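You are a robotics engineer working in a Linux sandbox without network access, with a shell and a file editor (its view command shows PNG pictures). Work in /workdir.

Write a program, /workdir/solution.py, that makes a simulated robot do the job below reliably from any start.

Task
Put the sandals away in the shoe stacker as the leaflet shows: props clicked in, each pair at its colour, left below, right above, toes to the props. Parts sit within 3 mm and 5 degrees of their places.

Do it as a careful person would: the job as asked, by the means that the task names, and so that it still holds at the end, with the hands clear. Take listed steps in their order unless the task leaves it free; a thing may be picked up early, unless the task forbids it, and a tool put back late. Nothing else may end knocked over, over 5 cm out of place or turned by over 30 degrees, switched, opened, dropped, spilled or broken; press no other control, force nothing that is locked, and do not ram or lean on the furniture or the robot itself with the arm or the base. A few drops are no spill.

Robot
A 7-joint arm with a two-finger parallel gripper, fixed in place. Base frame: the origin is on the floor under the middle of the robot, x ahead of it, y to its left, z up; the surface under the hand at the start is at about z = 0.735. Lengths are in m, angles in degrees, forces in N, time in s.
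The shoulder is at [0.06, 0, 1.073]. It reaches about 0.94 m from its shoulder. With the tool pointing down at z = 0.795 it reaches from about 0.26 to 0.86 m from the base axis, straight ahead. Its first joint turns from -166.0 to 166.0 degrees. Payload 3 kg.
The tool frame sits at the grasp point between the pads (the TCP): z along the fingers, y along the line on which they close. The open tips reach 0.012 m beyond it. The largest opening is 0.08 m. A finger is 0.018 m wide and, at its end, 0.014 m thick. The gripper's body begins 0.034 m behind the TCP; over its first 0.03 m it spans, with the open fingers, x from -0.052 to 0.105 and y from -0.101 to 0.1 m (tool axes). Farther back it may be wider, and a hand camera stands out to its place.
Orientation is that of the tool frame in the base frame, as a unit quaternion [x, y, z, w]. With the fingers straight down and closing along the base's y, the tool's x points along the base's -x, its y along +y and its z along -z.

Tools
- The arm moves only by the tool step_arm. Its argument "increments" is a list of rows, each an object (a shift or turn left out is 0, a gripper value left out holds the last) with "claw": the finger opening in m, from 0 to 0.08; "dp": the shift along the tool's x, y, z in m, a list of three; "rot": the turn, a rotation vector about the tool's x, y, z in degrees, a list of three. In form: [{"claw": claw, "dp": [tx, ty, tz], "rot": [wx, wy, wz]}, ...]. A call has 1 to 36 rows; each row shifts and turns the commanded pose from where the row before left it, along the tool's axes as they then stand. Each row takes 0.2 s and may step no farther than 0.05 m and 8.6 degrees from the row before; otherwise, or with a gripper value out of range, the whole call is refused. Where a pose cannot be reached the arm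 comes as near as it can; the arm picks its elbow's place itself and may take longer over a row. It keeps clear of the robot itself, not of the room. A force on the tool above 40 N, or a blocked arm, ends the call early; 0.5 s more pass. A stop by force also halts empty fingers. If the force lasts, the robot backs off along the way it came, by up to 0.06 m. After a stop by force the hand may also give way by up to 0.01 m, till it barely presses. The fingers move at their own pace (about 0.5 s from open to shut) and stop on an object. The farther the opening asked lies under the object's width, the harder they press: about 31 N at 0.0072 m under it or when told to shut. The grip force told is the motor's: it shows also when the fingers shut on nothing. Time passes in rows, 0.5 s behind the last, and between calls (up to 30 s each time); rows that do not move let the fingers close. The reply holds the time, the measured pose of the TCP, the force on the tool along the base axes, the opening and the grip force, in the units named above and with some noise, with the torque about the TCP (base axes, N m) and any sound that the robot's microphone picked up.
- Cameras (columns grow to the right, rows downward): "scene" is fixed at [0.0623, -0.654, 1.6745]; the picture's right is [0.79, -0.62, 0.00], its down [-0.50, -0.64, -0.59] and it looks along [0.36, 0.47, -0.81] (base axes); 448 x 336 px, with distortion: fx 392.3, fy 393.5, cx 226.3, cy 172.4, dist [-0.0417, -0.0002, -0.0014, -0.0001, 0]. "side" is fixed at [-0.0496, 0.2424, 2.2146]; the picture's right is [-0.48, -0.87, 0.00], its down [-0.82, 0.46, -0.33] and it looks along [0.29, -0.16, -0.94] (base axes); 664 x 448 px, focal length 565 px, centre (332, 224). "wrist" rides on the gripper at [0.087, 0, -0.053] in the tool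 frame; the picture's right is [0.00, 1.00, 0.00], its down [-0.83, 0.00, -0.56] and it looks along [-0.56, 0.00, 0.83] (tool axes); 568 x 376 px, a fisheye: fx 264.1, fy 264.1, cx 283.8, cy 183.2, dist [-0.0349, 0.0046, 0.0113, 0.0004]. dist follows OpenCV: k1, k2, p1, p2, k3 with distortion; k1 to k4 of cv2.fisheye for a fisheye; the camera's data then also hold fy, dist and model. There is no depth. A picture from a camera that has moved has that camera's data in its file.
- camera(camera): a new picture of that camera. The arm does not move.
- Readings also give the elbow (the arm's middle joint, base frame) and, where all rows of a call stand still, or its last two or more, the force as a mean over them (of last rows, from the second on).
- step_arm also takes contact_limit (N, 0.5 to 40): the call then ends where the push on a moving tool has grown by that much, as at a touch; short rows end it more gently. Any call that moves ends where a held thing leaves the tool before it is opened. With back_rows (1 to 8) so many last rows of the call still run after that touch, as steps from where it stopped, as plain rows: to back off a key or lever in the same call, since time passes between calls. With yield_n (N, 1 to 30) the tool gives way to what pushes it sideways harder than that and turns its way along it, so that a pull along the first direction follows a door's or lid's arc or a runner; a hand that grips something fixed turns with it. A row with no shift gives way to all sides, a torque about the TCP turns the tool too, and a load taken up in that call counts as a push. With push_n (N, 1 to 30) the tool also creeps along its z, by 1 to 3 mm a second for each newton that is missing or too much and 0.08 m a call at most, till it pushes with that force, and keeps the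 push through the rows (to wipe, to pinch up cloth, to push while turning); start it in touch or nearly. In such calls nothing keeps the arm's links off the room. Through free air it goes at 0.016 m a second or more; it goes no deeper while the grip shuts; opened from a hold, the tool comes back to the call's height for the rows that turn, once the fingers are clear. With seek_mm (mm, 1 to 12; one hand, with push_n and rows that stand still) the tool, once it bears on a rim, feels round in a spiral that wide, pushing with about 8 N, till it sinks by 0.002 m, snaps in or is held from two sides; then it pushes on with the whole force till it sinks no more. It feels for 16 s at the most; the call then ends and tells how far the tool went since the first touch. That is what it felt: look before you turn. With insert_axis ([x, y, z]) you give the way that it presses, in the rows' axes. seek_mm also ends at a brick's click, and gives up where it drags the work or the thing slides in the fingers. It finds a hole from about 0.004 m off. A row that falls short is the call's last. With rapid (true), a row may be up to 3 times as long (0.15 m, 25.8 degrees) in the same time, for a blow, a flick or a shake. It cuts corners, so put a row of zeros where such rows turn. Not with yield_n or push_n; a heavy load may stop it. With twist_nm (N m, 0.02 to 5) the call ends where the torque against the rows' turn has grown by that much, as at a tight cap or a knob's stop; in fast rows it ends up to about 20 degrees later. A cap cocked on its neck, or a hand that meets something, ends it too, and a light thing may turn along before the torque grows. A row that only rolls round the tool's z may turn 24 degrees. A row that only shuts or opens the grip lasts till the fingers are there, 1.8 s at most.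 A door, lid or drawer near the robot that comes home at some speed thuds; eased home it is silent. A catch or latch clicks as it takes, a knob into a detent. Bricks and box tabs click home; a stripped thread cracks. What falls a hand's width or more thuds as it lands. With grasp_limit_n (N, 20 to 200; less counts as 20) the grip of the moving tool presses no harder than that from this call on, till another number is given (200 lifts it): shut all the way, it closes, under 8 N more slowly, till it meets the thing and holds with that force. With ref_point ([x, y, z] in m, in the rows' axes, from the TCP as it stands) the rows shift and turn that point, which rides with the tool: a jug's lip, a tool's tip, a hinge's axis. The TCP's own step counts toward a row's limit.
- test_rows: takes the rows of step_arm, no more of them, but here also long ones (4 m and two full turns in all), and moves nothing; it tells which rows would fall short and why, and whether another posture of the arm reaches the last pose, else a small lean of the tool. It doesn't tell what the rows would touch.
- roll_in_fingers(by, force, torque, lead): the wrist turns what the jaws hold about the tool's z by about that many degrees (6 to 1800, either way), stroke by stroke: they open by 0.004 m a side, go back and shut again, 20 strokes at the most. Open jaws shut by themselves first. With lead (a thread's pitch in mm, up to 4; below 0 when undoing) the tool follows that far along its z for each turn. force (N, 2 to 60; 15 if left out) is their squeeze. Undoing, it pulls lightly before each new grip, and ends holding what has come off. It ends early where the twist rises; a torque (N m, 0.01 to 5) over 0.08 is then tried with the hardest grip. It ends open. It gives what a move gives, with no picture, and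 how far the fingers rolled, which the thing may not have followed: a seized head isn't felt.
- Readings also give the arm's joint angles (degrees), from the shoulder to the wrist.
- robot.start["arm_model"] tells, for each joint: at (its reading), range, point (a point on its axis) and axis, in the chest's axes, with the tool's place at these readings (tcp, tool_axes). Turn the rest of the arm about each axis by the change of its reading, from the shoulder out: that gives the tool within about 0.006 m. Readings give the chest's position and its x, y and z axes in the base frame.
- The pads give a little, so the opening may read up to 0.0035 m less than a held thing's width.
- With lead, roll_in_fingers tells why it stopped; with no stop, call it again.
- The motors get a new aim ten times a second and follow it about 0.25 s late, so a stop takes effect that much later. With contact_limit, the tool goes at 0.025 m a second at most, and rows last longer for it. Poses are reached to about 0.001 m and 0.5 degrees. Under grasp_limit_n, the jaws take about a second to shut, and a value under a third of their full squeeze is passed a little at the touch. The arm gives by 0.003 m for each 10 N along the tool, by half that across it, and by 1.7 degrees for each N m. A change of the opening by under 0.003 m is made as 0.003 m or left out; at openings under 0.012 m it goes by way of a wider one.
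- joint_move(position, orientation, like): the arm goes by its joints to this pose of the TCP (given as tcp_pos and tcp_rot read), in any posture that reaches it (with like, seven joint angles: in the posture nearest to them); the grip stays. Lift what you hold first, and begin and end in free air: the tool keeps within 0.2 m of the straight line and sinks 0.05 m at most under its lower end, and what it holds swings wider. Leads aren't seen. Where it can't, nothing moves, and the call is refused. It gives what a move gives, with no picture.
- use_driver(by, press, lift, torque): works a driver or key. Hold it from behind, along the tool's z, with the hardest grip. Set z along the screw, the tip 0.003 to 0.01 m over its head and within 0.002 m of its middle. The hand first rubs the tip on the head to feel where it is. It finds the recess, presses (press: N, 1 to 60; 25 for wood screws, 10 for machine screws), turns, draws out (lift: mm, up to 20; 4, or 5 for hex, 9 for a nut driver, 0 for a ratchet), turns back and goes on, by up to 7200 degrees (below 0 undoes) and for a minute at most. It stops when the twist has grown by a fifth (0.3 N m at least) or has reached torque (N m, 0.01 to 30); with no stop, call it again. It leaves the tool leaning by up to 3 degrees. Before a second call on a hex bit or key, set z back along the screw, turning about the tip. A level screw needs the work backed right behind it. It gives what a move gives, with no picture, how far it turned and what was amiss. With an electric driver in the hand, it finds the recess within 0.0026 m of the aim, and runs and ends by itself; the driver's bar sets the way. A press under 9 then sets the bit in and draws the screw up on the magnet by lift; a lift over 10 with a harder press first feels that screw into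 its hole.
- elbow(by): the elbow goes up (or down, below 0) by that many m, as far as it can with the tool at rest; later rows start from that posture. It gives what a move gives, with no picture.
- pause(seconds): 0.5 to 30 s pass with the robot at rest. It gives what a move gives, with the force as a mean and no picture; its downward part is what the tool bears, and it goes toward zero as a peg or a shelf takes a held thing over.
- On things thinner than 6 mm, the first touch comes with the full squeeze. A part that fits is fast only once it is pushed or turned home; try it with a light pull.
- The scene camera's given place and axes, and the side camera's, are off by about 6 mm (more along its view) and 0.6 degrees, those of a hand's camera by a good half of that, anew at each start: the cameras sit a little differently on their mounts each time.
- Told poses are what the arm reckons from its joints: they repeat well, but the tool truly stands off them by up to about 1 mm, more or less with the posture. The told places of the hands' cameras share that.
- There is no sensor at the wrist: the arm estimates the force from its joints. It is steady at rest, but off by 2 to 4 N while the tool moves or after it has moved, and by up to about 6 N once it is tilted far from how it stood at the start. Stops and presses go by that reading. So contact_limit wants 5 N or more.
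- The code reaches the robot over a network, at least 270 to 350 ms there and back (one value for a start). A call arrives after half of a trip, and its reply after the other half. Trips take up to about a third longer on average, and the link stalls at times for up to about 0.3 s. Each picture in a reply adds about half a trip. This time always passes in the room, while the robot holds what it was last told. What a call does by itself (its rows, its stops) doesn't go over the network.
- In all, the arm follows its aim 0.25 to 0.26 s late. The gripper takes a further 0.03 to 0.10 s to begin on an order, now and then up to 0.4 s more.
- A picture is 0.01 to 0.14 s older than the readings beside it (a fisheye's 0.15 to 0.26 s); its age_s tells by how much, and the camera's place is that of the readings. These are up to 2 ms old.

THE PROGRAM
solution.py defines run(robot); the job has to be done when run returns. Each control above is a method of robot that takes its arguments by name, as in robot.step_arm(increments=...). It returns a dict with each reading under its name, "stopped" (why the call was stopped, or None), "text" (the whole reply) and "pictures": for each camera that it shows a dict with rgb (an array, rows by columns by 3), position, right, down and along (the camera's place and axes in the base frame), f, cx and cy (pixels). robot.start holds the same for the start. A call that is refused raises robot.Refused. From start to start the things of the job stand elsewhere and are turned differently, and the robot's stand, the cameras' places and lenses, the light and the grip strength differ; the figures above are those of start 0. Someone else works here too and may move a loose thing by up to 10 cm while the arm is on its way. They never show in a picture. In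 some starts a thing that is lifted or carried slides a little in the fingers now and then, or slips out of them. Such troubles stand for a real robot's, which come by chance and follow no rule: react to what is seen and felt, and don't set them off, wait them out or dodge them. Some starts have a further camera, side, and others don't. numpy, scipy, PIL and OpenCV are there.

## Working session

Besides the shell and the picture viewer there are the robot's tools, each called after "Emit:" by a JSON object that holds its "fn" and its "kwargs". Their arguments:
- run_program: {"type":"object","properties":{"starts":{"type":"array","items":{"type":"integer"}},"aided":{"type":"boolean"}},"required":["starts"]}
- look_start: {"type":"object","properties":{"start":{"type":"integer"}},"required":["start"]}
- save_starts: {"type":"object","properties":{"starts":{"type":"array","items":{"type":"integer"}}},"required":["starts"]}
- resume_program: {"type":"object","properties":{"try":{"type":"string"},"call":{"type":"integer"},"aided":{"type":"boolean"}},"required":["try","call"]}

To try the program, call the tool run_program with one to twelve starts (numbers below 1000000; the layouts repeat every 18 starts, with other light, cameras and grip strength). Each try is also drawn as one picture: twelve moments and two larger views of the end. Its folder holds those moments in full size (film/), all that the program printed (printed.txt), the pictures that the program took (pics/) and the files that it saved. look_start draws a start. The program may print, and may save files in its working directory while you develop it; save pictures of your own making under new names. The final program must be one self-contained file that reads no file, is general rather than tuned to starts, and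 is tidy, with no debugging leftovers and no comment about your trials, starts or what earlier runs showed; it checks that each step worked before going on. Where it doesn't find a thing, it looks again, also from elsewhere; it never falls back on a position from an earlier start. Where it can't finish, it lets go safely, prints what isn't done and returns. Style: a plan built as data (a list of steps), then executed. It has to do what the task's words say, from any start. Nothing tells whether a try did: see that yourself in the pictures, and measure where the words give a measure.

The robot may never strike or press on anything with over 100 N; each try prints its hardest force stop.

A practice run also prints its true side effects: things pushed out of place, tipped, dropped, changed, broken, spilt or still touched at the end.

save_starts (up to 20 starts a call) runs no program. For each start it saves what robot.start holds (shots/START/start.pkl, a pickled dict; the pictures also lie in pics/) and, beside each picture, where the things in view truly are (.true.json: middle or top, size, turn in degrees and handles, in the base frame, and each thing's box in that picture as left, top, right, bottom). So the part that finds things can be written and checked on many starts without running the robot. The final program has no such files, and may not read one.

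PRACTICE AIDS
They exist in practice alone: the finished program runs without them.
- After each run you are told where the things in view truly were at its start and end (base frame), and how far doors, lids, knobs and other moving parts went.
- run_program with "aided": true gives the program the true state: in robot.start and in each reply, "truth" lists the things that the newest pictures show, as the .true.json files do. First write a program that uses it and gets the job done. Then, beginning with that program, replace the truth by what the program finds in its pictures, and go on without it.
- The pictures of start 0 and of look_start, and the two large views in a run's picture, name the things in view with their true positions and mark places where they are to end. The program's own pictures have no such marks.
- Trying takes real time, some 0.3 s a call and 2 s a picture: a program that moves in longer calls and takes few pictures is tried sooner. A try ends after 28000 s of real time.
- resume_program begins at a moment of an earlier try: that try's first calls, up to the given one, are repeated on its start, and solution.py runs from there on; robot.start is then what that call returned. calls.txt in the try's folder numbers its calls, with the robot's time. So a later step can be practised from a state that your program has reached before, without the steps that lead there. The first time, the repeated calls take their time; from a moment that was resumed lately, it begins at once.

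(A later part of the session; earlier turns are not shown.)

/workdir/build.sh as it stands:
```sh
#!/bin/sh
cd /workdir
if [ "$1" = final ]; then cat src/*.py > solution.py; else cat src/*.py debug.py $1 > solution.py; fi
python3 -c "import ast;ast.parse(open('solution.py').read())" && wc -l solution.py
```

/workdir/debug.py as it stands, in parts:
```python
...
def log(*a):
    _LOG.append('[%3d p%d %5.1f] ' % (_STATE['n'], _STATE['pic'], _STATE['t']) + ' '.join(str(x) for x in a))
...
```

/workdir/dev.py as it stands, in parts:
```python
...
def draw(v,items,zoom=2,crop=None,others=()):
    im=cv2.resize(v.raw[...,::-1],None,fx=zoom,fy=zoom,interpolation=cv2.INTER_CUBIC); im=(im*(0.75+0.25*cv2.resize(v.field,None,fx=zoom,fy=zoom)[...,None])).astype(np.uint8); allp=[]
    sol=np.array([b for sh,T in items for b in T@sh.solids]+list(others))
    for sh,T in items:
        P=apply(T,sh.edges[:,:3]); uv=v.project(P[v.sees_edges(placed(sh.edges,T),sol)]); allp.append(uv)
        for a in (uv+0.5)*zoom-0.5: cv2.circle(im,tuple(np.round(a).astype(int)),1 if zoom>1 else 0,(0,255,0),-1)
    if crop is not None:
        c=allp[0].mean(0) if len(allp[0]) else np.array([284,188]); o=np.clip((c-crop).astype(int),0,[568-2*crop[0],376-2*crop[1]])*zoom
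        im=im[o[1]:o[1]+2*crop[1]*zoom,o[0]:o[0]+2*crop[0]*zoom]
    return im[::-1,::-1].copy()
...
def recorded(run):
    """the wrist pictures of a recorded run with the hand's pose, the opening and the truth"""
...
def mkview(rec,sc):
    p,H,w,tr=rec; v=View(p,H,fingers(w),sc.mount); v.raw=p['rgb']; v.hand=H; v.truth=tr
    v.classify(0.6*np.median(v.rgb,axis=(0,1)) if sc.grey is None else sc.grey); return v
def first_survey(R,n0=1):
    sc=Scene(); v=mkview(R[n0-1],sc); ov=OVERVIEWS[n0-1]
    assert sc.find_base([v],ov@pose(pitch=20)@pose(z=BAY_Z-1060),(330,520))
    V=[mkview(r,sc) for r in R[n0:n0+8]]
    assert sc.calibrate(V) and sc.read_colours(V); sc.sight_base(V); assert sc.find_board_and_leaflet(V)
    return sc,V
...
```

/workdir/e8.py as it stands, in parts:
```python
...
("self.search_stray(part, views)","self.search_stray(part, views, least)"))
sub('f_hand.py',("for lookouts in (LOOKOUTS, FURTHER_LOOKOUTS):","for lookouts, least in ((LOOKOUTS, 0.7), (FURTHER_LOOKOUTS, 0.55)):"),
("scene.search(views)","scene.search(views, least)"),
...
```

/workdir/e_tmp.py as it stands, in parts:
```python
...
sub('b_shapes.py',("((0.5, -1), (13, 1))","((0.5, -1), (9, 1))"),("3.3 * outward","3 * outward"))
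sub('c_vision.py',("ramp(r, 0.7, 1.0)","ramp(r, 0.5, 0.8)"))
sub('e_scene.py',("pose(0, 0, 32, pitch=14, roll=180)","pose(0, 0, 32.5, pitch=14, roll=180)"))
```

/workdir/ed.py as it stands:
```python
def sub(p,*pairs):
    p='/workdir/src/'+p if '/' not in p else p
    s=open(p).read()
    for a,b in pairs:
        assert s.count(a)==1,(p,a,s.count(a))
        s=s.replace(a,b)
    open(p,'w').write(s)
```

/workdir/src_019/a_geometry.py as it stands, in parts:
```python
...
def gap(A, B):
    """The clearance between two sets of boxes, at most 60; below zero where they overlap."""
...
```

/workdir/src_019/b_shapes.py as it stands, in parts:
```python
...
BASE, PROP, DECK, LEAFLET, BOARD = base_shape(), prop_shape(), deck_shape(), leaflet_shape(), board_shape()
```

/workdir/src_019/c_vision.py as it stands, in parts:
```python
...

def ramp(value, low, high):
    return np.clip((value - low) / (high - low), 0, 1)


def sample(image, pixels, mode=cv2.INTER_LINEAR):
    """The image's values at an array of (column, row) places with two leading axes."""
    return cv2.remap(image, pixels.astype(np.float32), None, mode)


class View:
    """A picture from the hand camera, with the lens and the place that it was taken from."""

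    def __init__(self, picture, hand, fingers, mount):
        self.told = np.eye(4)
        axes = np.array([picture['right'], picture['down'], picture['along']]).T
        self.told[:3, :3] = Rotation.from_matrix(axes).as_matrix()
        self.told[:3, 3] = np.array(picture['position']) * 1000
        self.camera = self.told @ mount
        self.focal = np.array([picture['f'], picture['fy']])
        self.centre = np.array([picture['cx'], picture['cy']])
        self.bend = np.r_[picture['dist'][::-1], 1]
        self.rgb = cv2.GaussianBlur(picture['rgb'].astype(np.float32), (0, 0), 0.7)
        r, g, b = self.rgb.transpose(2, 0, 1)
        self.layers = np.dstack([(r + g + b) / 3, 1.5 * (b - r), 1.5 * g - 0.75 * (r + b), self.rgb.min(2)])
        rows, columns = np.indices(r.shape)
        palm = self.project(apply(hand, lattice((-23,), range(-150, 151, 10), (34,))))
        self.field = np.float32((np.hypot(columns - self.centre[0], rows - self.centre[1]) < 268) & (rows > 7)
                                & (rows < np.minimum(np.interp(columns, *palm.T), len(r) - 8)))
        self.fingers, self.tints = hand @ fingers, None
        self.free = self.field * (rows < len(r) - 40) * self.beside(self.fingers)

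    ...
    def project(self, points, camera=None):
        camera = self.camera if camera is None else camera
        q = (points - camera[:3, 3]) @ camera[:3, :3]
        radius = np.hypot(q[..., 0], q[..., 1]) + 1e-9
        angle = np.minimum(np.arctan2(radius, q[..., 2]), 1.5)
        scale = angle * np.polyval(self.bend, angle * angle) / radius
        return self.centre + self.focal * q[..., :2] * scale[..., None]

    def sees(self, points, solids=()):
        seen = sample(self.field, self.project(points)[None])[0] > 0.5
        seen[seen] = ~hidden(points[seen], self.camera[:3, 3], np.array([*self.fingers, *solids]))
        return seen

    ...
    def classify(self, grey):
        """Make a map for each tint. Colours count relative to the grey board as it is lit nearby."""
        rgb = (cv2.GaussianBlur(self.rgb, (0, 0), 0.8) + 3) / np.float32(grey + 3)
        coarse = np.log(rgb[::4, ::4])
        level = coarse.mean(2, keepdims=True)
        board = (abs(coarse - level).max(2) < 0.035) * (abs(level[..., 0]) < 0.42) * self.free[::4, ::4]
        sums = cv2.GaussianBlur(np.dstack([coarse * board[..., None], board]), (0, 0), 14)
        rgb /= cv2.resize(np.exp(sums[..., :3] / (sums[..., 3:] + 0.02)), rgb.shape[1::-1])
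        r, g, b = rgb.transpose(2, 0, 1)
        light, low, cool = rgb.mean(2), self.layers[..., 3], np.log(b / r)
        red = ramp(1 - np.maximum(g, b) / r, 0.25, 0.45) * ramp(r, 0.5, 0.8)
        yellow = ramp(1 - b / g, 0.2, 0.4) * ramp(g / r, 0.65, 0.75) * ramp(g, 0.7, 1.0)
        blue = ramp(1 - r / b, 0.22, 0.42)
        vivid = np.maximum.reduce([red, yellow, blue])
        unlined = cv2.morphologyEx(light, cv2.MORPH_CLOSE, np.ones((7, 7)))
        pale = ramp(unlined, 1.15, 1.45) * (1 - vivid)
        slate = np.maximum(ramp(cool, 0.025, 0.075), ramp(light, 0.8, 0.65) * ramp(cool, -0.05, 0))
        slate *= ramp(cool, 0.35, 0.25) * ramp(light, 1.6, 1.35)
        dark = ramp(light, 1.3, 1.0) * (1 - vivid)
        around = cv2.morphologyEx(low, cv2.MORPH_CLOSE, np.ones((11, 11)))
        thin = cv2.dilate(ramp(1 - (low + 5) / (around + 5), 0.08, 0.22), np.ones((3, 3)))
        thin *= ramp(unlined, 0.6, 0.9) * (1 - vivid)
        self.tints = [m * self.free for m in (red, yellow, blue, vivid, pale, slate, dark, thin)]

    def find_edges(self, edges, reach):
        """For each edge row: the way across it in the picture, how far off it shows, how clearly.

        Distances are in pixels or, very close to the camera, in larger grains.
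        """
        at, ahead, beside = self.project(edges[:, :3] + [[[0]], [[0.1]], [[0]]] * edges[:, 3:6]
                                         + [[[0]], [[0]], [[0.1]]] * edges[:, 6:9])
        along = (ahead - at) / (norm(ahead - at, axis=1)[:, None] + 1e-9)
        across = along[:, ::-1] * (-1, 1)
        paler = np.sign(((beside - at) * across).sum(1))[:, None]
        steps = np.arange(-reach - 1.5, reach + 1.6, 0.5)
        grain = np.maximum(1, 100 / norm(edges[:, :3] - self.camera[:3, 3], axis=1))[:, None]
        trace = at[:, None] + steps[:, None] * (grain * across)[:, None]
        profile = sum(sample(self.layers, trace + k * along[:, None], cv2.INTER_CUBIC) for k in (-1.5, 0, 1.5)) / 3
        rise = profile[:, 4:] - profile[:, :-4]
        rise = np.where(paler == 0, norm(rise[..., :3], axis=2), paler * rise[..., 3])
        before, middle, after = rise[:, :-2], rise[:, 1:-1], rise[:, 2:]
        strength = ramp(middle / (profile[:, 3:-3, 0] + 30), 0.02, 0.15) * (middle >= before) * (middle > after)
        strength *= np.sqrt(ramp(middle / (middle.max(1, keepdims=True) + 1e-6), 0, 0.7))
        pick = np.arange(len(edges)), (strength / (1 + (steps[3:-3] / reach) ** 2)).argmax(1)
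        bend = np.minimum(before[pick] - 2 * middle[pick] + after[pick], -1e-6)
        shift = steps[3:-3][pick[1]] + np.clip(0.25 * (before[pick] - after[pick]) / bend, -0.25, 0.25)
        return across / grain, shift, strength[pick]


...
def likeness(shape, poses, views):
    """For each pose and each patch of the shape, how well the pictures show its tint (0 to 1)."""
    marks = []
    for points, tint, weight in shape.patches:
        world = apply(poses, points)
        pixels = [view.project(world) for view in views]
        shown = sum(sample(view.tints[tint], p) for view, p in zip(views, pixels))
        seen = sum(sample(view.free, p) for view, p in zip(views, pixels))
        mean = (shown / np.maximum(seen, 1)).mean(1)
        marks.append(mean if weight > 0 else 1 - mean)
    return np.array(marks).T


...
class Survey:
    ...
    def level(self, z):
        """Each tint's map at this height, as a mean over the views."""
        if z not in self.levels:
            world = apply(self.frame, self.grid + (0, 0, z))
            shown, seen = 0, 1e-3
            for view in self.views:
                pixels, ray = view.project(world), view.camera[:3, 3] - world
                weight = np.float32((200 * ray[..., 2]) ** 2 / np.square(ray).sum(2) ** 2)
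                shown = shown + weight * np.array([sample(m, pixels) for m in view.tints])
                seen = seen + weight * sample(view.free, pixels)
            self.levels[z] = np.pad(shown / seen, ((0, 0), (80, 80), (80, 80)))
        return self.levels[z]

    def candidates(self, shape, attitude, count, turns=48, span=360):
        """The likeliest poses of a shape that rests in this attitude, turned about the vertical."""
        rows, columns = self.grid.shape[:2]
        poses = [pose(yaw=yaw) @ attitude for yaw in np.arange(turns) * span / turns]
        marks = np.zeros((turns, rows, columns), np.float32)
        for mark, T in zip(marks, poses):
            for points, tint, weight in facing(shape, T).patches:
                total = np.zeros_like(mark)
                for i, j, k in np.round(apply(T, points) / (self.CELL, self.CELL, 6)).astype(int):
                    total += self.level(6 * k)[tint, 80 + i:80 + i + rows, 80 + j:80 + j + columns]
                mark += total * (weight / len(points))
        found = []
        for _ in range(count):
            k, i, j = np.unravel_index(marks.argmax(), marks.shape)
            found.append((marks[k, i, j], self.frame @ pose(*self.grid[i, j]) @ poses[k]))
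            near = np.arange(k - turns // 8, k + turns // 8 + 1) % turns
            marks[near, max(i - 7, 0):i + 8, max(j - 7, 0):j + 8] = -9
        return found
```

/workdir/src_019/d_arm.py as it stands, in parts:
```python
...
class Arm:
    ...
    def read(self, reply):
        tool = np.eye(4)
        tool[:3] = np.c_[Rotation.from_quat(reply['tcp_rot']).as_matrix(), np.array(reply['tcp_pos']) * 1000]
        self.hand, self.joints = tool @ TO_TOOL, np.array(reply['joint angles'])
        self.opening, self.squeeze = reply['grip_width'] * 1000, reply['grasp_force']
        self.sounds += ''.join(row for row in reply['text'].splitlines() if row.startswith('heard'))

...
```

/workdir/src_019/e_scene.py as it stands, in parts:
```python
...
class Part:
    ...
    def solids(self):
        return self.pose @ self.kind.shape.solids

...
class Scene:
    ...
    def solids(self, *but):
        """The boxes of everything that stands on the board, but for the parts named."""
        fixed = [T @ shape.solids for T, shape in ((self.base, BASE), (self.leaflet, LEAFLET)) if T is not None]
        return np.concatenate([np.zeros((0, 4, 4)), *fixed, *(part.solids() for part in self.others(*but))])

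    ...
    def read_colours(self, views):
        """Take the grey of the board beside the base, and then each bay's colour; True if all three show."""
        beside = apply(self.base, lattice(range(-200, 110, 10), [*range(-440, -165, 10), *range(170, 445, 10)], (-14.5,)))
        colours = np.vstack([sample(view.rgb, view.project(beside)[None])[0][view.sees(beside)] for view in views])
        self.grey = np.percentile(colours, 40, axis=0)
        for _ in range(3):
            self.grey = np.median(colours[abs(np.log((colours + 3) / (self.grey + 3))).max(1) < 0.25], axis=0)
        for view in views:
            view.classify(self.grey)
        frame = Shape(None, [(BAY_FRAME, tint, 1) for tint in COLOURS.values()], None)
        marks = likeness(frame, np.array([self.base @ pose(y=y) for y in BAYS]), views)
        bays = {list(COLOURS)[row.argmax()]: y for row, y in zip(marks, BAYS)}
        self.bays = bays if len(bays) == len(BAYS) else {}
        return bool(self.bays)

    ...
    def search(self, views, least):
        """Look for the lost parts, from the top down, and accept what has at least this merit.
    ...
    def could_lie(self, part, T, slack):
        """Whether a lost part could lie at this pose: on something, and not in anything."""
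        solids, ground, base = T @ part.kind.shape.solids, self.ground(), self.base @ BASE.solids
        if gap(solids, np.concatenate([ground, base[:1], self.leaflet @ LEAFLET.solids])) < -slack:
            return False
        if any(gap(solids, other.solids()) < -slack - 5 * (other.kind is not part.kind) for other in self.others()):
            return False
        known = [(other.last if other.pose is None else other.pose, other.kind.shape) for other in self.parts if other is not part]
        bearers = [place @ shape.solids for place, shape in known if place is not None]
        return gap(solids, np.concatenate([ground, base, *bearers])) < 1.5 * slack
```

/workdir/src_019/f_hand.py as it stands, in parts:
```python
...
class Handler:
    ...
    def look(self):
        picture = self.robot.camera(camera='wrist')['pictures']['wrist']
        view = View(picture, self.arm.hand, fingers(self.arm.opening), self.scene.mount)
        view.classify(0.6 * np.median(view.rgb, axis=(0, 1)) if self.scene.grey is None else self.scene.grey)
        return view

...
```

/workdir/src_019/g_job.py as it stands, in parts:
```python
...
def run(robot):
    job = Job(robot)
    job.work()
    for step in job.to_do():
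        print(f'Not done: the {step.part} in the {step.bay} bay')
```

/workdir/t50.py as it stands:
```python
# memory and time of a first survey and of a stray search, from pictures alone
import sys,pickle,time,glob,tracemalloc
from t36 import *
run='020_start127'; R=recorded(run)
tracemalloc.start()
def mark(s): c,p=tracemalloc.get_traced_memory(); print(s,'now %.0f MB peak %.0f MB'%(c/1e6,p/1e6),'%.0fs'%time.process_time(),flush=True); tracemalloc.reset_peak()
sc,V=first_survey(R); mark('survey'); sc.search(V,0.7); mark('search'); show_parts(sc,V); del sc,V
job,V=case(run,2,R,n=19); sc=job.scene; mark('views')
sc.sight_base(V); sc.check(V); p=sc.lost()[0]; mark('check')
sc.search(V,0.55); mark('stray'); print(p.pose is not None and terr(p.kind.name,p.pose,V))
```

```bash
cd /workdir; export OMP_NUM_THREADS=1; grep -n "\.rgb\|\.layers\|\.free\|\.field\|\.tints\|sample(" src/*.py | cut -c1-190; python3 - <<'E'
from ed import sub
sub('c_vision.py',
("""    return cv2.remap(image, pixels.astype(np.float32), None, mode)
""","""    return cv2.remap(image, pixels.astype(np.float32), None, mode).astype(np.float32)
"""),
("""    \"\"\"A picture from the hand camera, with the lens and the place that it was taken from.\"\"\"
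""","""    \"\"\"A picture from the hand camera, with the lens and the place that it was taken from.

    Its maps run from 0 to FULL: field is where it shows the room, free where no finger is in the way.
    \"\"\"
"""),
("""        self.rgb = cv2.GaussianBlur(picture['rgb'].astype(np.float32), (0, 0), 0.7)
        r, g, b = self.rgb.transpose(2, 0, 1)
        self.layers = np.dstack([(r + g + b) / 3, 1.5 * (b - r), 1.5 * g - 0.75 * (r + b), self.rgb.min(2)])
        rows, columns = np.indices(r.shape)
""","""        self.picture, rgb = picture['rgb'], blurred(picture['rgb'], 0.7)
        r, g, b = rgb.transpose(2, 0, 1)
        layers = np.dstack([(r + g + b) / 3, 1.5 * (b - r), 1.5 * g - 0.75 * (r + b), rgb.min(2)])
        self.layers = np.int16(layers * SUBLEVELS)
        rows, columns = np.indices(r.shape)
"""),
("""        self.field = np.float32((np.hypot(columns - self.centre[0], rows - self.centre[1]) < 268) & (rows > 7)
                                & (rows < np.minimum(np.interp(columns, *palm.T), len(r) - 8)))
""","""        self.field = FULL * np.uint8((np.hypot(columns - self.centre[0], rows - self.centre[1]) < 268) & (rows > 7)
                                     & (rows < np.minimum(np.interp(columns, *palm.T), len(r) - 8)))
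"""),
("self.project(points)[None])[0] > 0.5","self.project(points)[None])[0] > FULL / 2"),
("(cv2.GaussianBlur(self.rgb, (0, 0), 0.8) + 3)","(blurred(self.picture, 1.06) + 3)"),
("* self.free[::4, ::4]\n","* (self.free[::4, ::4] > 0)\n"),
("cv2.GaussianBlur(np.dstack([coarse * board[..., None], board]), (0, 0), 14)","blurred(np.dstack([coarse * board[..., None], board]), 14)"),
("rgb.mean(2), self.layers[..., 3], np.log(b / r)","rgb.mean(2), np.float32(self.layers[..., 3]) / SUBLEVELS, np.log(b / r)"),
("[m * self.free for m in","[np.uint8(m * self.free) for m in"),
("""        profile = sum(sample(self.layers, trace + k * along[:, None], cv2.INTER_CUBIC) for k in (-1.5, 0, 1.5)) / 3
""","""        profile = sum(sample(self.layers, trace + k * along[:, None], cv2.INTER_CUBIC) for k in (-1.5, 0, 1.5))
        profile /= 3 * SUBLEVELS
"""),
("np.maximum(seen, 1)).mean(1)","np.maximum(seen, FULL)).mean(1)"),
("shown, seen = 0, 1e-3\n","shown, seen = 0, 1e-3 * FULL\n"),
("np.pad(shown / seen, (","np.pad(np.uint8(FULL * shown / seen), ("),
("total = np.zeros_like(mark)","total = np.zeros(mark.shape, np.uint16)"),
("total * (weight / len(points))","total * np.float32(weight / len(points) / FULL)"),
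("""def ramp(value, low, high):
""","""FULL, SUBLEVELS = 255, 32


def ramp(value, low, high):
"""),
("""def sample(image,""","""def blurred(image, width):
    return cv2.GaussianBlur(image.astype(np.float32), (0, 0), width)


def sample(image,"""))
sub('e_scene.py',
("sample(view.rgb, view.project(beside)[None])[0][view.sees(beside)] for view in views])",
 "sample(blurred(view.picture, 0.7), view.project(beside)[None])[0][view.sees(beside)]\n                             for view in views])"),
("""        if gap(solids, np.concatenate([ground, base[:1], self.leaflet @ LEAFLET.solids])) < -slack:
            return False
        if any(gap(solids, other.solids())""","""        core = T @ np.diag([0.88, 0.88, 1, 1]) @ part.kind.shape.solids
        if gap(core, np.concatenate([ground, base[:1], self.leaflet @ LEAFLET.solids])) < -slack:
            return False
        if any(gap(core, other.solids())"""))
sub('f_hand.py',("np.median(view.rgb, axis","np.median(view.picture, axis"))
E
sed -i 's/np.median(v.rgb,/np.median(v.picture,/; s/cv2.resize(v.field,/cv2.resize(v.field\/255.,/' dev.py
sed -i 's/^import sys,pickle,time,glob,tracemalloc/import sys,pickle,time,glob,resource/; /^tracemalloc.start/d; s/^def mark.*/def mark(s): print(s,"peak rss %.0f MB"%(resource.getrusage(0).ru_maxrss\/1e3),"%.0fs"%time.process_time(),flush=True)/; s/^run=.020_start127.; R=recorded(run)/run="020_start127"; R=recorded(run); mark("tape")/' t50.py; timeout 560 python3 t50.py
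```

```text
src/c_vision.py:9:def sample(image, pixels, mode=cv2.INTER_LINEAR):
src/c_vision.py:26:        self.rgb = cv2.GaussianBlur(picture['rgb'].astype(np.float32), (0, 0), 0.7)
src/c_vision.py:27:        r, g, b = self.rgb.transpose(2, 0, 1)
src/c_vision.py:28:        self.layers = np.dstack([(r + g + b) / 3, 1.5 * (b - r), 1.5 * g - 0.75 * (r + b), self.rgb.min(2)])
src/c_vision.py:31:        self.field = np.float32((np.hypot(columns - self.centre[0], rows - self.centre[1]) < 268) & (rows > 7)
src/c_vision.py:33:        self.fingers, self.tints = hand @ fingers, None
src/c_vision.py:34:        self.free = self.field * (rows < len(r) - 40) * self.beside(self.fingers)
src/c_vision.py:38:        mask = np.ones_like(self.field)
src/c_vision.py:47:        view.free, view.tints = self.free * mask, [tint * mask for tint in self.tints]
src/c_vision.py:59:        seen = sample(self.field, self.project(points)[None])[0] > 0.5
src/c_vision.py:69:        rgb = (cv2.GaussianBlur(self.rgb, (0, 0), 0.8) + 3) / np.float32(grey + 3)
src/c_vision.py:72:        board = (abs(coarse - level).max(2) < 0.035) * (abs(level[..., 0]) < 0.42) * self.free[::4, ::4]
src/c_vision.py:76:        light, low, cool = rgb.mean(2), self.layers[..., 3], np.log(b / r)
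src/c_vision.py:89:        self.tints = [m * self.free for m in (red, yellow, blue, vivid, pale, slate, dark, thin)]
src/c_vision.py:104:        profile = sum(sample(self.layers, trace + k * along[:, None], cv2.INTER_CUBIC) for k in (-1.5, 0, 1.5)) / 3
src/c_vision.py:155:        shown = sum(sample(view.tints[tint], p) for view, p in zip(views, pixels))
src/c_vision.py:156:        seen = sum(sample(view.free, p) for view, p in zip(views, pixels))
src/c_vision.py:192:                shown = shown + weight * np.array([sample(m, pixels) for m in view.tints])
src/c_vision.py:193:                seen = seen + weight * sample(view.free, pixels)
src/e_scene.py:216:        colours = np.vstack([sample(view.rgb, view.project(beside)[None])[0][view.sees(beside)] for view in views])
src/f_hand.py:90:        view.classify(0.6 * np.median(view.rgb, axis=(0, 1)) if self.scene.grey is None else self.scene.grey)Traceback (most recent call last):
  File "/workdir/t50.py", line 4, in <module>
    run="020_start127"; R=recorded(run); mark("tape")
                                         ^^^^
NameError: name 'mark' is not defined
```

```bash
cd /workdir; export OMP_NUM_THREADS=1; python3 - <<'E'
s=open('t50.py').read().split('\n'); i=[k for k,l in enumerate(s) if l.startswith('run=')][0]; j=[k for k,l in enumerate(s) if l.startswith('def mark')][0]
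s.insert(i,s.pop(j)); open('t50.py','w').write('\n'.join(s))
E
timeout 560 python3 t50.py
```

```text
tape peak rss 200 MB 2s
survey peak rss 235 MB 12s
search peak rss 251 MB 50s
   prop [-178.8 -135.   -15.6   89.9    0.3   -0.2] share 0.76 n 657 merit 0.78 err [0.9 0.1 0.3] yaw -0.2 tilt 0.3/0
   prop [-178.6  211.8  -14.7   89.8    0.2   -0.3] share 0.66 n 520 merit 0.71 err [ 1.2 -0.2  1.1] yaw -0.3 tilt 0.4/0
   prop [-178.7 -210.4  -15.3   89.7   -0.1   -0.2] share 0.68 n 511 merit 0.73 err [0.7 0.  0.6] yaw -0.4 tilt 0.2/0
   deck [-179.2   40.2  -15.2  -90.    -0.1   -0.3] share 0.89 n 1489 merit 0.90 err [-2.2 -0.2  0.6] yaw -0.0 tilt 0.3/0
   deck [   0.9 -215.9  -15.     0.    -0.1   -0.4] share 0.80 n 1876 merit 0.84 err [-0.6  1.4  0.8] yaw -0.0 tilt 0.4/0
   deck [  0.7 215.8 -14.7  -0.   -0.    0.5] share 0.80 n 1833 merit 0.83 err [0.1 0.9 1.1] yaw -0.1 tilt 0.5/0
   left yellow sandal [-164.3  357.7  -15.   -91.9   -0.8   -0.8] share 0.83 n 349 merit 0.82 err [-0.6  0.2  0.2] yaw 0.0 tilt 1.2/0
   right yellow sandal [-164.  -358.1  -15.3   87.9   -0.8    0.6] share 0.85 n 339 merit 0.84 err [ 1.6 -0.7 -0.2] yaw -0.1 tilt 1.0/0
   left red sandal [  83.2 -424.8  -15.9  -96.1   -0.3    1. ] share 0.81 n 489 merit 0.77 err [-0.9 -0.2 -0.7] yaw -0.1 tilt 1.0/0
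   right red sandal [-44.5 423.8 -15.6  75.1  -0.3   0.6] share 0.92 n 420 merit 0.88 err [ 1.2 -0.1 -0.5] yaw 0.1 tilt 0.6/0
   left blue sandal [ 110.5  304.4  -15.4 -170.6    0.1   -1. ] share 0.87 n 581 merit 0.83 err [-0.  -1.5 -0.2] yaw 0.4 tilt 1.0/0
   right blue sandal [ -49.  -358.   -15.2   91.    -0.6   -0.7] share 0.95 n 494 merit 0.90 err [ 1.6  0.6 -0.1] yaw -0.0 tilt 0.9/0
views peak rss 277 MB 54s
check peak rss 306 MB 70s
stray peak rss 315 MB 96s
err [0.7 1.3 0.3] yaw -0.1 tilt 0.3/0
```

```bash
cd /workdir; export OMP_NUM_THREADS=1; uptime; cat > t51.py <<'E'
from t36 import *
import cProfile,pstats
R=recorded('020_start127')[:12]
sc,V=first_survey(R)
cProfile.run('sc.search(V,0.7)','/tmp/prof'); pstats.Stats('/tmp/prof').sort_stats('tottime').print_stats(12)
E
python3 t51.py | tail -22 | cut -c1-150
```

```text
 09:44:48 up 11:32,  0 users,  load average: 0.84, 0.98, 4.74
Fri Dec 25 09:45:45 2026    /tmp/prof

         1746238 function calls in 43.082 seconds

   Ordered by: internal time
   List reduced from 222 to 12 due to restriction <12>

   ncalls  tottime  percall  cumtime  percall filename:lineno(function)
    33744    9.198    0.000   12.205    0.000 sol:358(project)
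    55888    8.172    0.000    8.172    0.000 {remap}
     3336    3.223    0.001   14.141    0.004 sol:399(find_edges)
    54067    2.744    0.000    2.744    0.000 {method 'reduce' of 'numpy.ufunc' objects}
   123775    1.703    0.000    1.703    0.000 {method 'astype' of 'numpy.ndarray' objects}
    12519    1.412    0.000    1.467    0.000 sol:47(apply)
      123    1.313    0.011   25.150    0.204 sol:425(fit)
     2152    1.125    0.001    3.615    0.002 sol:113(hidden)
    13344    1.051    0.000    7.499    0.001 sol:412(<genexpr>)
     8712    0.831    0.000   10.951    0.001 {built-in method builtins.sum}
        8    0.744    0.093    3.758    0.470 sol:506(candidates)
```

```bash
cd /workdir; ./build.sh stress.py
```

```text
1688 solution.py
```

Emit:
{"fn": "run_program", "kwargs": {"starts": [127,147,148,150,152,153,155,158,160,161], "aided": true}}

```text
start 127: the program ran to its end; ended at 1144 s after 601 calls; force stops 0; side effects: none; picture: runs/021_start127/film.png
truly, at the start (base frame, m): red beach sandal middle [0.715, 0.174, 0.763], turned -51.0 degrees; stacker deck middle [0.204, 0.569, 0.753], turned -45.0 degrees; red beach sandal middle [0.025, 0.684, 0.763], turned 120.0 degrees; yellow beach sandal middle [-0.013, 0.553, 0.763], turned -47.0 degrees; stacker deck middle [0.202, 0.317, 0.753], turned -135.0 degrees; yellow beach sandal middle [0.493, 0.046, 0.763], turned 133.0 degrees; blue beach sandal middle [0.22, 0.709, 0.763], turned -126.0 degrees; stacker deck middle [0.51, 0.264, 0.753], turned -45.0 degrees; blue beach sandal middle [0.575, 0.128, 0.763], turned 136.0 degrees; deck prop middle [0.08, 0.439, 0.78], turned 45.0 degrees; deck prop middle [0.325, 0.194, 0.78], turned 45.0 degrees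; deck prop middle [0.378, 0.141, 0.78], turned 45.0 degrees
truly, at the end (base frame, m): red beach sandal middle [0.29, 0.487, 0.777], turned 44.0 degrees; stacker deck middle [0.29, 0.488, 0.811], turned -46.0 degrees; red beach sandal middle [0.273, 0.472, 0.825], turned 44.0 degrees; yellow beach sandal middle [0.359, 0.416, 0.777], turned 42.0 degrees; stacker deck middle [0.36, 0.417, 0.811], turned -46.0 degrees; yellow beach sandal middle [0.343, 0.4, 0.825], turned 46.0 degrees; blue beach sandal middle [0.429, 0.343, 0.777], turned 45.0 degrees; stacker deck middle [0.43, 0.344, 0.811], turned -45.0 degrees; blue beach sandal middle [0.414, 0.329, 0.825], turned 45.0 degrees; deck prop middle [0.362, 0.558, 0.795], turned -46.0 degrees; deck prop middle [0.432, 0.486, 0.795], turned 134.0 degrees; deck prop middle [0.501, 0.414, 0.795], turned -46.0 degrees; stacker base middle [0.36, 0.416, 0.763], turned -46.0 degrees; grey work board middle [0.322, 0.381, 0.739], turned -45.0 degrees
Looking again: it slipped out of the fingers
Looking again: it slipped out of the fingers
Looking again: it slipped out of the fingers
Looking again: it slipped out of the fingers
Looking again: it slipped out of the fingers
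Looking again: it slipped out of the fingers
calls 601 pics 146 time 1143.2

start 147: the program ran to its end; ended at 1487 s after 697 calls; force stops 0; side effects: none; picture: runs/021_start147/film.png
truly, at the start (base frame, m): red beach sandal middle [0.714, 0.282, 0.763], turned -166.0 degrees; stacker deck middle [0.24, 0.605, 0.753], turned -45.0 degrees; red beach sandal middle [0.078, 0.688, 0.763], turned 131.0 degrees; yellow beach sandal middle [0.011, 0.563, 0.763], turned -74.0 degrees; stacker deck middle [0.237, 0.353, 0.753], turned -135.0 degrees; yellow beach sandal middle [0.535, 0.088, 0.763], turned 129.0 degrees; blue beach sandal middle [0.185, 0.751, 0.763], turned -43.0 degrees; stacker deck middle [0.545, 0.299, 0.753], turned -45.0 degrees; blue beach sandal middle [0.61, 0.163, 0.763], turned 136.0 degrees; deck prop middle [0.115, 0.474, 0.78], turned 45.0 degrees; deck prop middle [0.361, 0.229, 0.78], turned 45.0 degrees; deck prop middle [0.414, 0.176, 0.78], turned 45.0 degrees; grey work board middle [0.357, 0.416, 0.739], turned -45.0 degrees; stacker base middle [0.392, 0.452, 0.763], turned -45.0 degrees; stacker leaflet middle [0.57, 0.616, 0.868], turned -45.0 degrees
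truly, at the end (base frame, m): red beach sandal middle [0.321, 0.521, 0.777], turned 45.0 degrees; stacker deck middle [0.234, 0.601, 0.753], turned -48.0 degrees; red beach sandal middle [0.078, 0.688, 0.763], turned 131.0 degrees; yellow beach sandal middle [0.392, 0.451, 0.777], turned 45.0 degrees; stacker deck middle [0.392, 0.452, 0.811], turned -45.0 degrees; yellow beach sandal middle [0.535, 0.088, 0.763], turned 129.0 degrees; blue beach sandal middle [0.463, 0.381, 0.777], turned 45.0 degrees; stacker deck middle [0.545, 0.299, 0.753], turned -45.0 degrees; blue beach sandal middle [0.61, 0.163, 0.763], turned 136.0 degrees; deck prop middle [0.393, 0.594, 0.795], turned -45.0 degrees; deck prop middle [0.534, 0.452, 0.795], turned 135.0 degrees; deck prop middle [0.463, 0.523, 0.795], turned -45.0 degrees; stacker base middle [0.393, 0.452, 0.763], turned -45.0 degrees; grey work board middle [0.357, 0.417, 0.739], turned -45.0 degrees; stacker leaflet middle [0.57, 0.616, 0.868], turned -45.0 degrees
Looking again: it slipped out of the fingers
Looking again: it slipped out of the fingers
Looking again: it slipped out of the fingers
Looking again: the fingers met something at the deck
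Looking again: it slipped out of the fingers
Looking again: it slipped out of the fingers
Looking again: it slipped out of the fingers
Looking again: it slipped out of the fingers
Looking again: it slipped out of the fingers
Looking again: it slipped out of the fingers
Not done: the deck in the red bay
Not done: the deck in the blue bay
Not done: the right yellow sandal in the yellow bay
Not done: the right red sandal in the red bay
Not done: the right blue sandal in the blue bay
calls 697 pics 164 time 1486.4

start 148: the program ran to its end; ended at 1775 s after 759 calls; force stops 0; side effects: none; picture: runs/021_start148/film.png
truly, at the start (base frame, m): red beach sandal middle [0.732, 0.302, 0.763], turned -136.0 degrees; stacker deck middle [0.275, 0.64, 0.753], turned -45.0 degrees; red beach sandal middle [0.139, 0.705, 0.763], turned -42.0 degrees; yellow beach sandal middle [-0.013, 0.672, 0.763], turned -1.0 degrees; stacker deck middle [0.272, 0.388, 0.753], turned -135.0 degrees; yellow beach sandal middle [0.608, 0.078, 0.763], turned 158.0 degrees; blue beach sandal middle [0.22, 0.786, 0.763], turned -43.0 degrees; stacker deck middle [0.581, 0.334, 0.753], turned -45.0 degrees; blue beach sandal middle [0.645, 0.199, 0.763], turned 136.0 degrees; deck prop middle [0.151, 0.51, 0.78], turned 45.0 degrees; deck prop middle [0.396, 0.264, 0.78], turned 45.0 degrees; deck prop middle [0.449, 0.211, 0.78], turned 45.0 degrees
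truly, at the end (base frame, m): red beach sandal middle [0.356, 0.559, 0.777], turned 45.0 degrees; stacker deck middle [0.293, 0.352, 0.753], turned 45.0 degrees; red beach sandal middle [0.139, 0.705, 0.763], turned -42.0 degrees; yellow beach sandal middle [0.429, 0.488, 0.777], turned 44.0 degrees; stacker deck middle [0.363, 0.494, 0.785], turned 136.0 degrees; yellow beach sandal middle [0.608, 0.078, 0.763], turned 158.0 degrees; blue beach sandal middle [0.498, 0.418, 0.777], turned 45.0 degrees; stacker deck middle [0.581, 0.334, 0.753], turned -45.0 degrees; blue beach sandal middle [0.645, 0.199, 0.763], turned 136.0 degrees; deck prop middle [0.427, 0.631, 0.795], turned -45.0 degrees; deck prop middle [0.498, 0.561, 0.795], turned 135.0 degrees; deck prop middle [0.569, 0.491, 0.795], turned 135.0 degrees; stacker base middle [0.428, 0.49, 0.763], turned -45.0 degrees; grey work board middle [0.393, 0.452, 0.739], turned -45.0 degrees; stacker leaflet middle [0.569, 0.733, 0.868], turned -46.0 degrees
Looking again: it slipped out of the fingers
Looking again: it slipped out of the fingers
Looking again: it slipped out of the fingers
Looking again: it slipped out of the fingers
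Looking again: it slipped out of the fingers
Looking again: it slipped out of the fingers
Looking again: the deck is not where it was
Looking again: the deck is not where it was
Looking again: the deck is not where it was
Looking again: the deck is not where it was
Not done: the left yellow sandal in the yellow bay
Not done: the deck in the yellow bay
Not done: the deck in the red bay
Not done: the deck in the blue bay
Not done: the right yellow sandal in the yellow bay
Not done: the right red sandal in the red bay
Not done: the right blue sandal in the blue bay
calls 759 pics 208 time 1775.0

start 150: the program ran to its end; ended at 1180 s after 582 calls; force stops 0; side effects: none; picture: runs/021_start150/film.png
truly, at the start (base frame, m): red beach sandal middle [0.612, -0.342, 0.763], turned 57.0 degrees; stacker deck middle [0.547, 0.308, 0.753], turned -90.0 degrees; red beach sandal middle [0.515, 0.503, 0.763], turned -88.0 degrees; yellow beach sandal middle [0.369, 0.432, 0.763], turned 85.0 degrees; stacker deck middle [0.367, 0.132, 0.753], turned -180.0 degrees; yellow beach sandal middle [0.364, -0.303, 0.763], turned -144.0 degrees; blue beach sandal middle [0.612, 0.45, 0.763], turned -88.0 degrees; stacker deck middle [0.547, -0.124, 0.753], turned -90.0 degrees; blue beach sandal middle [0.497, -0.266, 0.763], turned 91.0 degrees; deck prop middle [0.367, 0.304, 0.78], turned 0.0 degrees; deck prop middle [0.367, -0.043, 0.78], turned 0.0 degrees; deck prop middle [0.367, -0.118, 0.78], turned 0.0 degrees; grey work board middle [0.497, 0.092, 0.739], turned -90.0 degrees; stacker base middle [0.547, 0.092, 0.763], turned -90.0 degrees
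truly, at the end (base frame, m): red beach sandal middle [0.546, 0.192, 0.777], turned 0.0 degrees; stacker deck middle [0.547, 0.308, 0.753], turned -90.0 degrees; red beach sandal middle [0.515, 0.503, 0.763], turned -88.0 degrees; yellow beach sandal middle [0.544, 0.091, 0.777], turned -3.0 degrees; stacker deck middle [0.367, 0.132, 0.753], turned -180.0 degrees; yellow beach sandal middle [0.364, -0.303, 0.763], turned -144.0 degrees; blue beach sandal middle [0.543, -0.01, 0.777], turned -3.0 degrees; stacker deck middle [0.547, -0.124, 0.753], turned -90.0 degrees; blue beach sandal middle [0.497, -0.266, 0.763], turned 91.0 degrees; deck prop middle [0.648, 0.191, 0.795], turned -91.0 degrees; deck prop middle [0.647, 0.091, 0.795], turned -91.0 degrees; deck prop middle [0.647, -0.009, 0.795], turned -91.0 degrees; stacker base middle [0.547, 0.091, 0.763], turned -90.0 degrees; grey work board middle [0.497, 0.092, 0.739], turned -90.0 degrees; stacker leaflet middle [0.832, 0.075, 0.868], turned -84.0 degrees
Looking again: it slipped out of the fingers
Looking again: it slipped out of the fingers
Looking again: it slipped out of the fingers
Looking again: the fingers missed the left yellow sandal
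Looking again: it slipped out of the fingers
Looking again: it slipped out of the fingers
Looking again: it slipped out of the fingers
Looking again: it slipped out of the fingers
Looking again: it slipped out of the fingers
Looking again: it slipped out of the fingers
Not done: the left blue sandal in the blue bay
Not done: the deck in the yellow bay
Not done: the deck in the red bay
Not done: the deck in the blue bay
Not done: the right yellow sandal in the yellow bay
Not done: the right red sandal in the red bay
Not done: the right blue sandal in the blue bay
calls 582 pics 140 time 1180.3

start 152: the program ran to its end; ended at 1599 s after 761 calls; force stops 0; side effects: none; picture: runs/021_start152/film.png
truly, at the start (base frame, m): red beach sandal middle [0.762, 0.316, 0.763], turned 139.0 degrees; stacker deck middle [0.31, 0.675, 0.753], turned -45.0 degrees; red beach sandal middle [0.175, 0.741, 0.763], turned -42.0 degrees; yellow beach sandal middle [0.056, 0.663, 0.763], turned 108.0 degrees; stacker deck middle [0.308, 0.424, 0.753], turned -135.0 degrees; yellow beach sandal middle [0.617, 0.126, 0.763], turned -44.0 degrees; blue beach sandal middle [0.256, 0.821, 0.763], turned -43.0 degrees; stacker deck middle [0.616, 0.37, 0.753], turned -45.0 degrees; blue beach sandal middle [0.703, 0.221, 0.763], turned 117.0 degrees; deck prop middle [0.186, 0.545, 0.78], turned 45.0 degrees; deck prop middle [0.431, 0.3, 0.78], turned 45.0 degrees; deck prop middle [0.484, 0.247, 0.78], turned 45.0 degrees; grey work board middle [0.428, 0.487, 0.739], turned -45.0 degrees; stacker base middle [0.463, 0.523, 0.763], turned -45.0 degrees
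truly, at the end (base frame, m): red beach sandal middle [0.393, 0.592, 0.777], turned 44.0 degrees; stacker deck middle [0.395, 0.594, 0.811], turned -45.0 degrees; red beach sandal middle [0.378, 0.58, 0.825], turned 45.0 degrees; yellow beach sandal middle [0.464, 0.522, 0.777], turned 46.0 degrees; stacker deck middle [0.465, 0.524, 0.811], turned -45.0 degrees; yellow beach sandal middle [0.449, 0.506, 0.825], turned 45.0 degrees; blue beach sandal middle [0.536, 0.454, 0.777], turned 46.0 degrees; stacker deck middle [0.536, 0.453, 0.811], turned -45.0 degrees; blue beach sandal middle [0.518, 0.436, 0.825], turned 46.0 degrees; deck prop middle [0.466, 0.665, 0.795], turned 134.0 degrees; deck prop middle [0.536, 0.594, 0.795], turned -46.0 degrees; deck prop middle [0.607, 0.523, 0.795], turned 135.0 degrees; stacker base middle [0.465, 0.523, 0.763], turned -45.0 degrees; grey work board middle [0.428, 0.487, 0.739], turned -45.0 degrees
Looking again: it slipped out of the fingers
Looking again: it slipped out of the fingers
Looking again: it slipped out of the fingers
Looking again: it slipped out of the fingers
Looking again: it slipped out of the fingers
Looking again: it slipped out of the fingers
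Looking again: it slipped out of the fingers
Looking again: it slipped out of the fingers
calls 761 pics 179 time 1598.0

start 153: the program ran to its end; ended at 1093 s after 550 calls; force stops 0; side effects: none; picture: runs/021_start153/film.png
truly, at the start (base frame, m): red beach sandal middle [0.685, 0.253, 0.763], turned 136.0 degrees; stacker deck middle [0.24, 0.605, 0.753], turned -45.0 degrees; red beach sandal middle [0.104, 0.67, 0.763], turned -42.0 degrees; yellow beach sandal middle [-0.008, 0.627, 0.763], turned 114.0 degrees; stacker deck middle [0.219, 0.366, 0.753], turned 44.0 degrees; yellow beach sandal middle [0.569, 0.088, 0.763], turned -49.0 degrees; blue beach sandal middle [0.185, 0.751, 0.763], turned -43.0 degrees; stacker deck middle [0.545, 0.299, 0.753], turned -45.0 degrees; blue beach sandal middle [0.619, 0.188, 0.763], turned 136.0 degrees; deck prop middle [0.115, 0.474, 0.78], turned 45.0 degrees; deck prop middle [0.361, 0.229, 0.78], turned 45.0 degrees; deck prop middle [0.414, 0.176, 0.78], turned 45.0 degrees
truly, at the end (base frame, m): red beach sandal middle [0.321, 0.522, 0.777], turned 45.0 degrees; stacker deck middle [0.323, 0.522, 0.811], turned -45.0 degrees; red beach sandal middle [0.307, 0.508, 0.825], turned 46.0 degrees; yellow beach sandal middle [0.393, 0.451, 0.777], turned 46.0 degrees; stacker deck middle [0.393, 0.452, 0.811], turned -45.0 degrees; yellow beach sandal middle [0.376, 0.437, 0.825], turned 46.0 degrees; blue beach sandal middle [0.463, 0.38, 0.777], turned 46.0 degrees; stacker deck middle [0.464, 0.381, 0.811], turned -45.0 degrees; blue beach sandal middle [0.448, 0.366, 0.825], turned 45.0 degrees; deck prop middle [0.393, 0.593, 0.795], turned -45.0 degrees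; deck prop middle [0.464, 0.522, 0.795], turned -45.0 degrees; deck prop middle [0.535, 0.451, 0.795], turned -46.0 degrees; stacker base middle [0.393, 0.452, 0.763], turned -45.0 degrees; grey work board middle [0.357, 0.417, 0.739], turned -45.0 degrees
Looking again: it slipped out of the fingers
Looking again: it slipped out of the fingers
Looking again: it slipped out of the fingers
Looking again: it slipped out of the fingers
Looking again: it slipped out of the fingers
calls 550 pics 130 time 1092.3

start 155: the program ran to its end; ended at 1481 s after 762 calls; force stops 0; side effects: none; picture: runs/021_start155/film.png
truly, at the start (base frame, m): red beach sandal middle [0.645, -0.394, 0.763], turned -175.0 degrees; stacker deck middle [0.547, 0.258, 0.753], turned -90.0 degrees; red beach sandal middle [0.497, 0.4, 0.763], turned -87.0 degrees; yellow beach sandal middle [0.366, 0.429, 0.763], turned -48.0 degrees; stacker deck middle [0.367, 0.082, 0.753], turned -180.0 degrees; yellow beach sandal middle [0.362, -0.326, 0.763], turned 89.0 degrees; blue beach sandal middle [0.736, 0.38, 0.759], turned 155.0 degrees; stacker deck middle [0.547, -0.174, 0.753], turned -90.0 degrees; blue beach sandal middle [0.497, -0.316, 0.763], turned 91.0 degrees; deck prop middle [0.367, 0.254, 0.78], turned 0.0 degrees; deck prop middle [0.367, -0.093, 0.78], turned 0.0 degrees; deck prop middle [0.367, -0.168, 0.78], turned 0.0 degrees
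truly, at the end (base frame, m): red beach sandal middle [0.544, 0.145, 0.777], turned 1.0 degrees; stacker deck middle [0.546, 0.146, 0.811], turned -89.0 degrees; red beach sandal middle [0.525, 0.145, 0.825], turned 0.0 degrees; yellow beach sandal middle [0.546, 0.044, 0.777], turned 0.0 degrees; stacker deck middle [0.548, 0.045, 0.811], turned -89.0 degrees; yellow beach sandal middle [0.525, 0.046, 0.825], turned 2.0 degrees; blue beach sandal middle [0.55, -0.054, 0.777], turned 0.0 degrees; stacker deck middle [0.549, -0.054, 0.811], turned -89.0 degrees; blue beach sandal middle [0.526, -0.054, 0.825], turned 1.0 degrees; deck prop middle [0.647, 0.147, 0.795], turned -90.0 degrees; deck prop middle [0.648, 0.047, 0.795], turned 91.0 degrees; deck prop middle [0.649, -0.053, 0.795], turned 90.0 degrees; stacker base middle [0.548, 0.046, 0.763], turned -89.0 degrees; grey work board middle [0.497, 0.042, 0.739], turned -90.0 degrees
Looking again: it slipped out of the fingers
Looking again: it slipped out of the fingers
Looking again: it slipped out of the fingers
Looking again: the left red sandal is not where it was
Looking again: it slipped out of the fingers
Looking again: the left red sandal is not where it was
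Looking again: it slipped out of the fingers
Looking again: it slipped out of the fingers
calls 762 pics 181 time 1480.5

start 158: the program ran to its end; ended at 1004 s after 495 calls; force stops 0; side effects: none; picture: runs/021_start158/film.png
truly, at the start (base frame, m): red beach sandal middle [0.692, 0.316, 0.763], turned 139.0 degrees; stacker deck middle [0.24, 0.675, 0.753], turned -45.0 degrees; red beach sandal middle [0.104, 0.741, 0.763], turned -42.0 degrees; yellow beach sandal middle [0.054, 0.635, 0.763], turned 137.0 degrees; stacker deck middle [0.237, 0.424, 0.753], turned -135.0 degrees; yellow beach sandal middle [0.529, 0.153, 0.763], turned 133.0 degrees; blue beach sandal middle [0.256, 0.812, 0.763], turned -136.0 degrees; stacker deck middle [0.545, 0.37, 0.753], turned -45.0 degrees; blue beach sandal middle [0.61, 0.234, 0.763], turned 136.0 degrees; deck prop middle [0.115, 0.545, 0.78], turned 45.0 degrees; deck prop middle [0.361, 0.3, 0.78], turned 45.0 degrees; deck prop middle [0.414, 0.247, 0.78], turned 45.0 degrees
truly, at the end (base frame, m): red beach sandal middle [0.32, 0.592, 0.777], turned 45.0 degrees; stacker deck middle [0.322, 0.593, 0.811], turned -45.0 degrees; red beach sandal middle [0.306, 0.578, 0.825], turned 46.0 degrees; yellow beach sandal middle [0.393, 0.521, 0.777], turned 45.0 degrees; stacker deck middle [0.393, 0.522, 0.811], turned -45.0 degrees; yellow beach sandal middle [0.376, 0.506, 0.825], turned 45.0 degrees; blue beach sandal middle [0.463, 0.45, 0.777], turned 44.0 degrees; stacker deck middle [0.463, 0.452, 0.811], turned -45.0 degrees; blue beach sandal middle [0.447, 0.435, 0.825], turned 45.0 degrees; deck prop middle [0.393, 0.664, 0.795], turned -46.0 degrees;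 deck prop middle [0.463, 0.594, 0.795], turned -45.0 degrees; deck prop middle [0.534, 0.523, 0.795], turned 135.0 degrees; stacker base middle [0.393, 0.523, 0.763], turned -45.0 degrees; grey work board middle [0.357, 0.487, 0.739], turned -45.0 degrees
Looking again: it slipped out of the fingers
Looking again: it slipped out of the fingers
Looking again: it slipped out of the fingers
calls 495 pics 111 time 1003.0

start 160: the program ran to its end; ended at 496 s after 200 calls; force stops 0; side effects: stacker prop1 on the floor; picture: runs/021_start160/film.png
truly, at the start (base frame, m): red beach sandal middle [0.793, 0.084, 0.763], turned 92.0 degrees; stacker deck middle [0.275, 0.499, 0.753], turned -45.0 degrees; red beach sandal middle [0.163, 0.589, 0.763], turned 147.0 degrees; yellow beach sandal middle [0.024, 0.557, 0.763], turned -40.0 degrees; stacker deck middle [0.272, 0.247, 0.753], turned -135.0 degrees; yellow beach sandal middle [0.564, -0.024, 0.763], turned 133.0 degrees; blue beach sandal middle [0.268, 0.675, 0.763], turned -77.0 degrees; stacker deck middle [0.581, 0.193, 0.753], turned -45.0 degrees; blue beach sandal middle [0.645, 0.057, 0.763], turned 136.0 degrees; deck prop middle [0.151, 0.368, 0.78], turned 45.0 degrees; deck prop middle [0.396, 0.123, 0.78], turned 45.0 degrees; deck prop middle [0.449, 0.07, 0.78], turned 45.0 degrees; grey work board middle [0.392, 0.31, 0.739], turned -45.0 degrees; stacker base middle [0.428, 0.346, 0.763], turned -45.0 degrees
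truly, at the end (base frame, m): red beach sandal middle [0.793, 0.084, 0.763], turned 92.0 degrees; stacker deck middle [0.275, 0.499, 0.753], turned -45.0 degrees; red beach sandal middle [0.163, 0.589, 0.763], turned 147.0 degrees; yellow beach sandal middle [0.024, 0.557, 0.763], turned -40.0 degrees; stacker deck middle [0.272, 0.247, 0.753], turned -135.0 degrees; yellow beach sandal middle [0.564, -0.024, 0.763], turned 133.0 degrees; blue beach sandal middle [0.268, 0.675, 0.763], turned -77.0 degrees; stacker deck middle [0.581, 0.193, 0.753], turned -45.0 degrees; blue beach sandal middle [0.645, 0.057, 0.763], turned 136.0 degrees; deck prop middle [0.428, 0.488, 0.795], turned -46.0 degrees; deck prop middle [0.212, -0.234, 0.008], turned -147.0 degrees; deck prop middle [0.499, 0.417, 0.795], turned -45.0 degrees
Looking again: it slipped out of the fingers
Looking again: no prop is to be seen
Looking again: no prop is to be seen
Not done: the prop in the blue bay
Not done: the left yellow sandal in the yellow bay
Not done: the left red sandal in the red bay
Not done: the left blue sandal in the blue bay
Not done: the deck in the yellow bay
Not done: the deck in the red bay
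Not done: the deck in the blue bay
Not done: the right yellow sandal in the yellow bay
Not done: the right red sandal in the red bay
Not done: the right blue sandal in the blue bay
calls 200 pics 56 time 496.3

start 161: the program ran to its end; ended at 434 s after 196 calls; force stops 0; side effects: none; picture: runs/021_start161/film.png
truly, at the start (base frame, m): red beach sandal middle [0.78, 0.165, 0.763], turned 123.0 degrees; stacker deck middle [0.275, 0.569, 0.753], turned -45.0 degrees; red beach sandal middle [0.151, 0.647, 0.763], turned -97.0 degrees; yellow beach sandal middle [0.012, 0.57, 0.763], turned -23.0 degrees; stacker deck middle [0.272, 0.317, 0.753], turned -135.0 degrees; yellow beach sandal middle [0.564, 0.024, 0.763], turned 168.0 degrees; blue beach sandal middle [0.299, 0.773, 0.76], turned -168.0 degrees; stacker deck middle [0.581, 0.264, 0.753], turned -45.0 degrees; blue beach sandal middle [0.645, 0.128, 0.763], turned 136.0 degrees; deck prop middle [0.151, 0.439, 0.78], turned 45.0 degrees; deck prop middle [0.396, 0.194, 0.78], turned 45.0 degrees; deck prop middle [0.449, 0.141, 0.78], turned 45.0 degrees
truly, at the end (base frame, m): red beach sandal middle [0.359, 0.485, 0.777], turned 45.0 degrees; stacker deck middle [0.275, 0.569, 0.753], turned -45.0 degrees; red beach sandal middle [0.151, 0.647, 0.763], turned -97.0 degrees; yellow beach sandal middle [0.429, 0.413, 0.777], turned 43.0 degrees; stacker deck middle [0.272, 0.317, 0.753], turned -135.0 degrees; yellow beach sandal middle [0.564, 0.024, 0.763], turned 168.0 degrees; blue beach sandal middle [0.356, 0.812, 0.755], turned -172.0 degrees; stacker deck middle [0.581, 0.264, 0.753], turned -45.0 degrees; blue beach sandal middle [0.645, 0.128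, 0.763], turned 136.0 degrees; deck prop middle [0.431, 0.556, 0.795], turned -45.0 degrees; deck prop middle [0.501, 0.485, 0.795], turned 134.0 degrees; deck prop middle [0.571, 0.413, 0.795], turned 134.0 degrees; stacker base middle [0.43, 0.414, 0.763], turned -45.0 degrees; grey work board middle [0.393, 0.381, 0.739], turned -45.0 degrees
Looking again: the left blue sandal is not where it was
Looking again: the hand cannot get at the left blue sandal
Looking again: the hand cannot get at the left blue sandal
Not done: the left blue sandal in the blue bay
Not done: the deck in the yellow bay
Not done: the deck in the red bay
Not done: the deck in the blue bay
Not done: the right yellow sandal in the yellow bay
Not done: the right red sandal in the red bay
Not done: the right blue sandal in the blue bay
calls 196 pics 50 time 434.3
```

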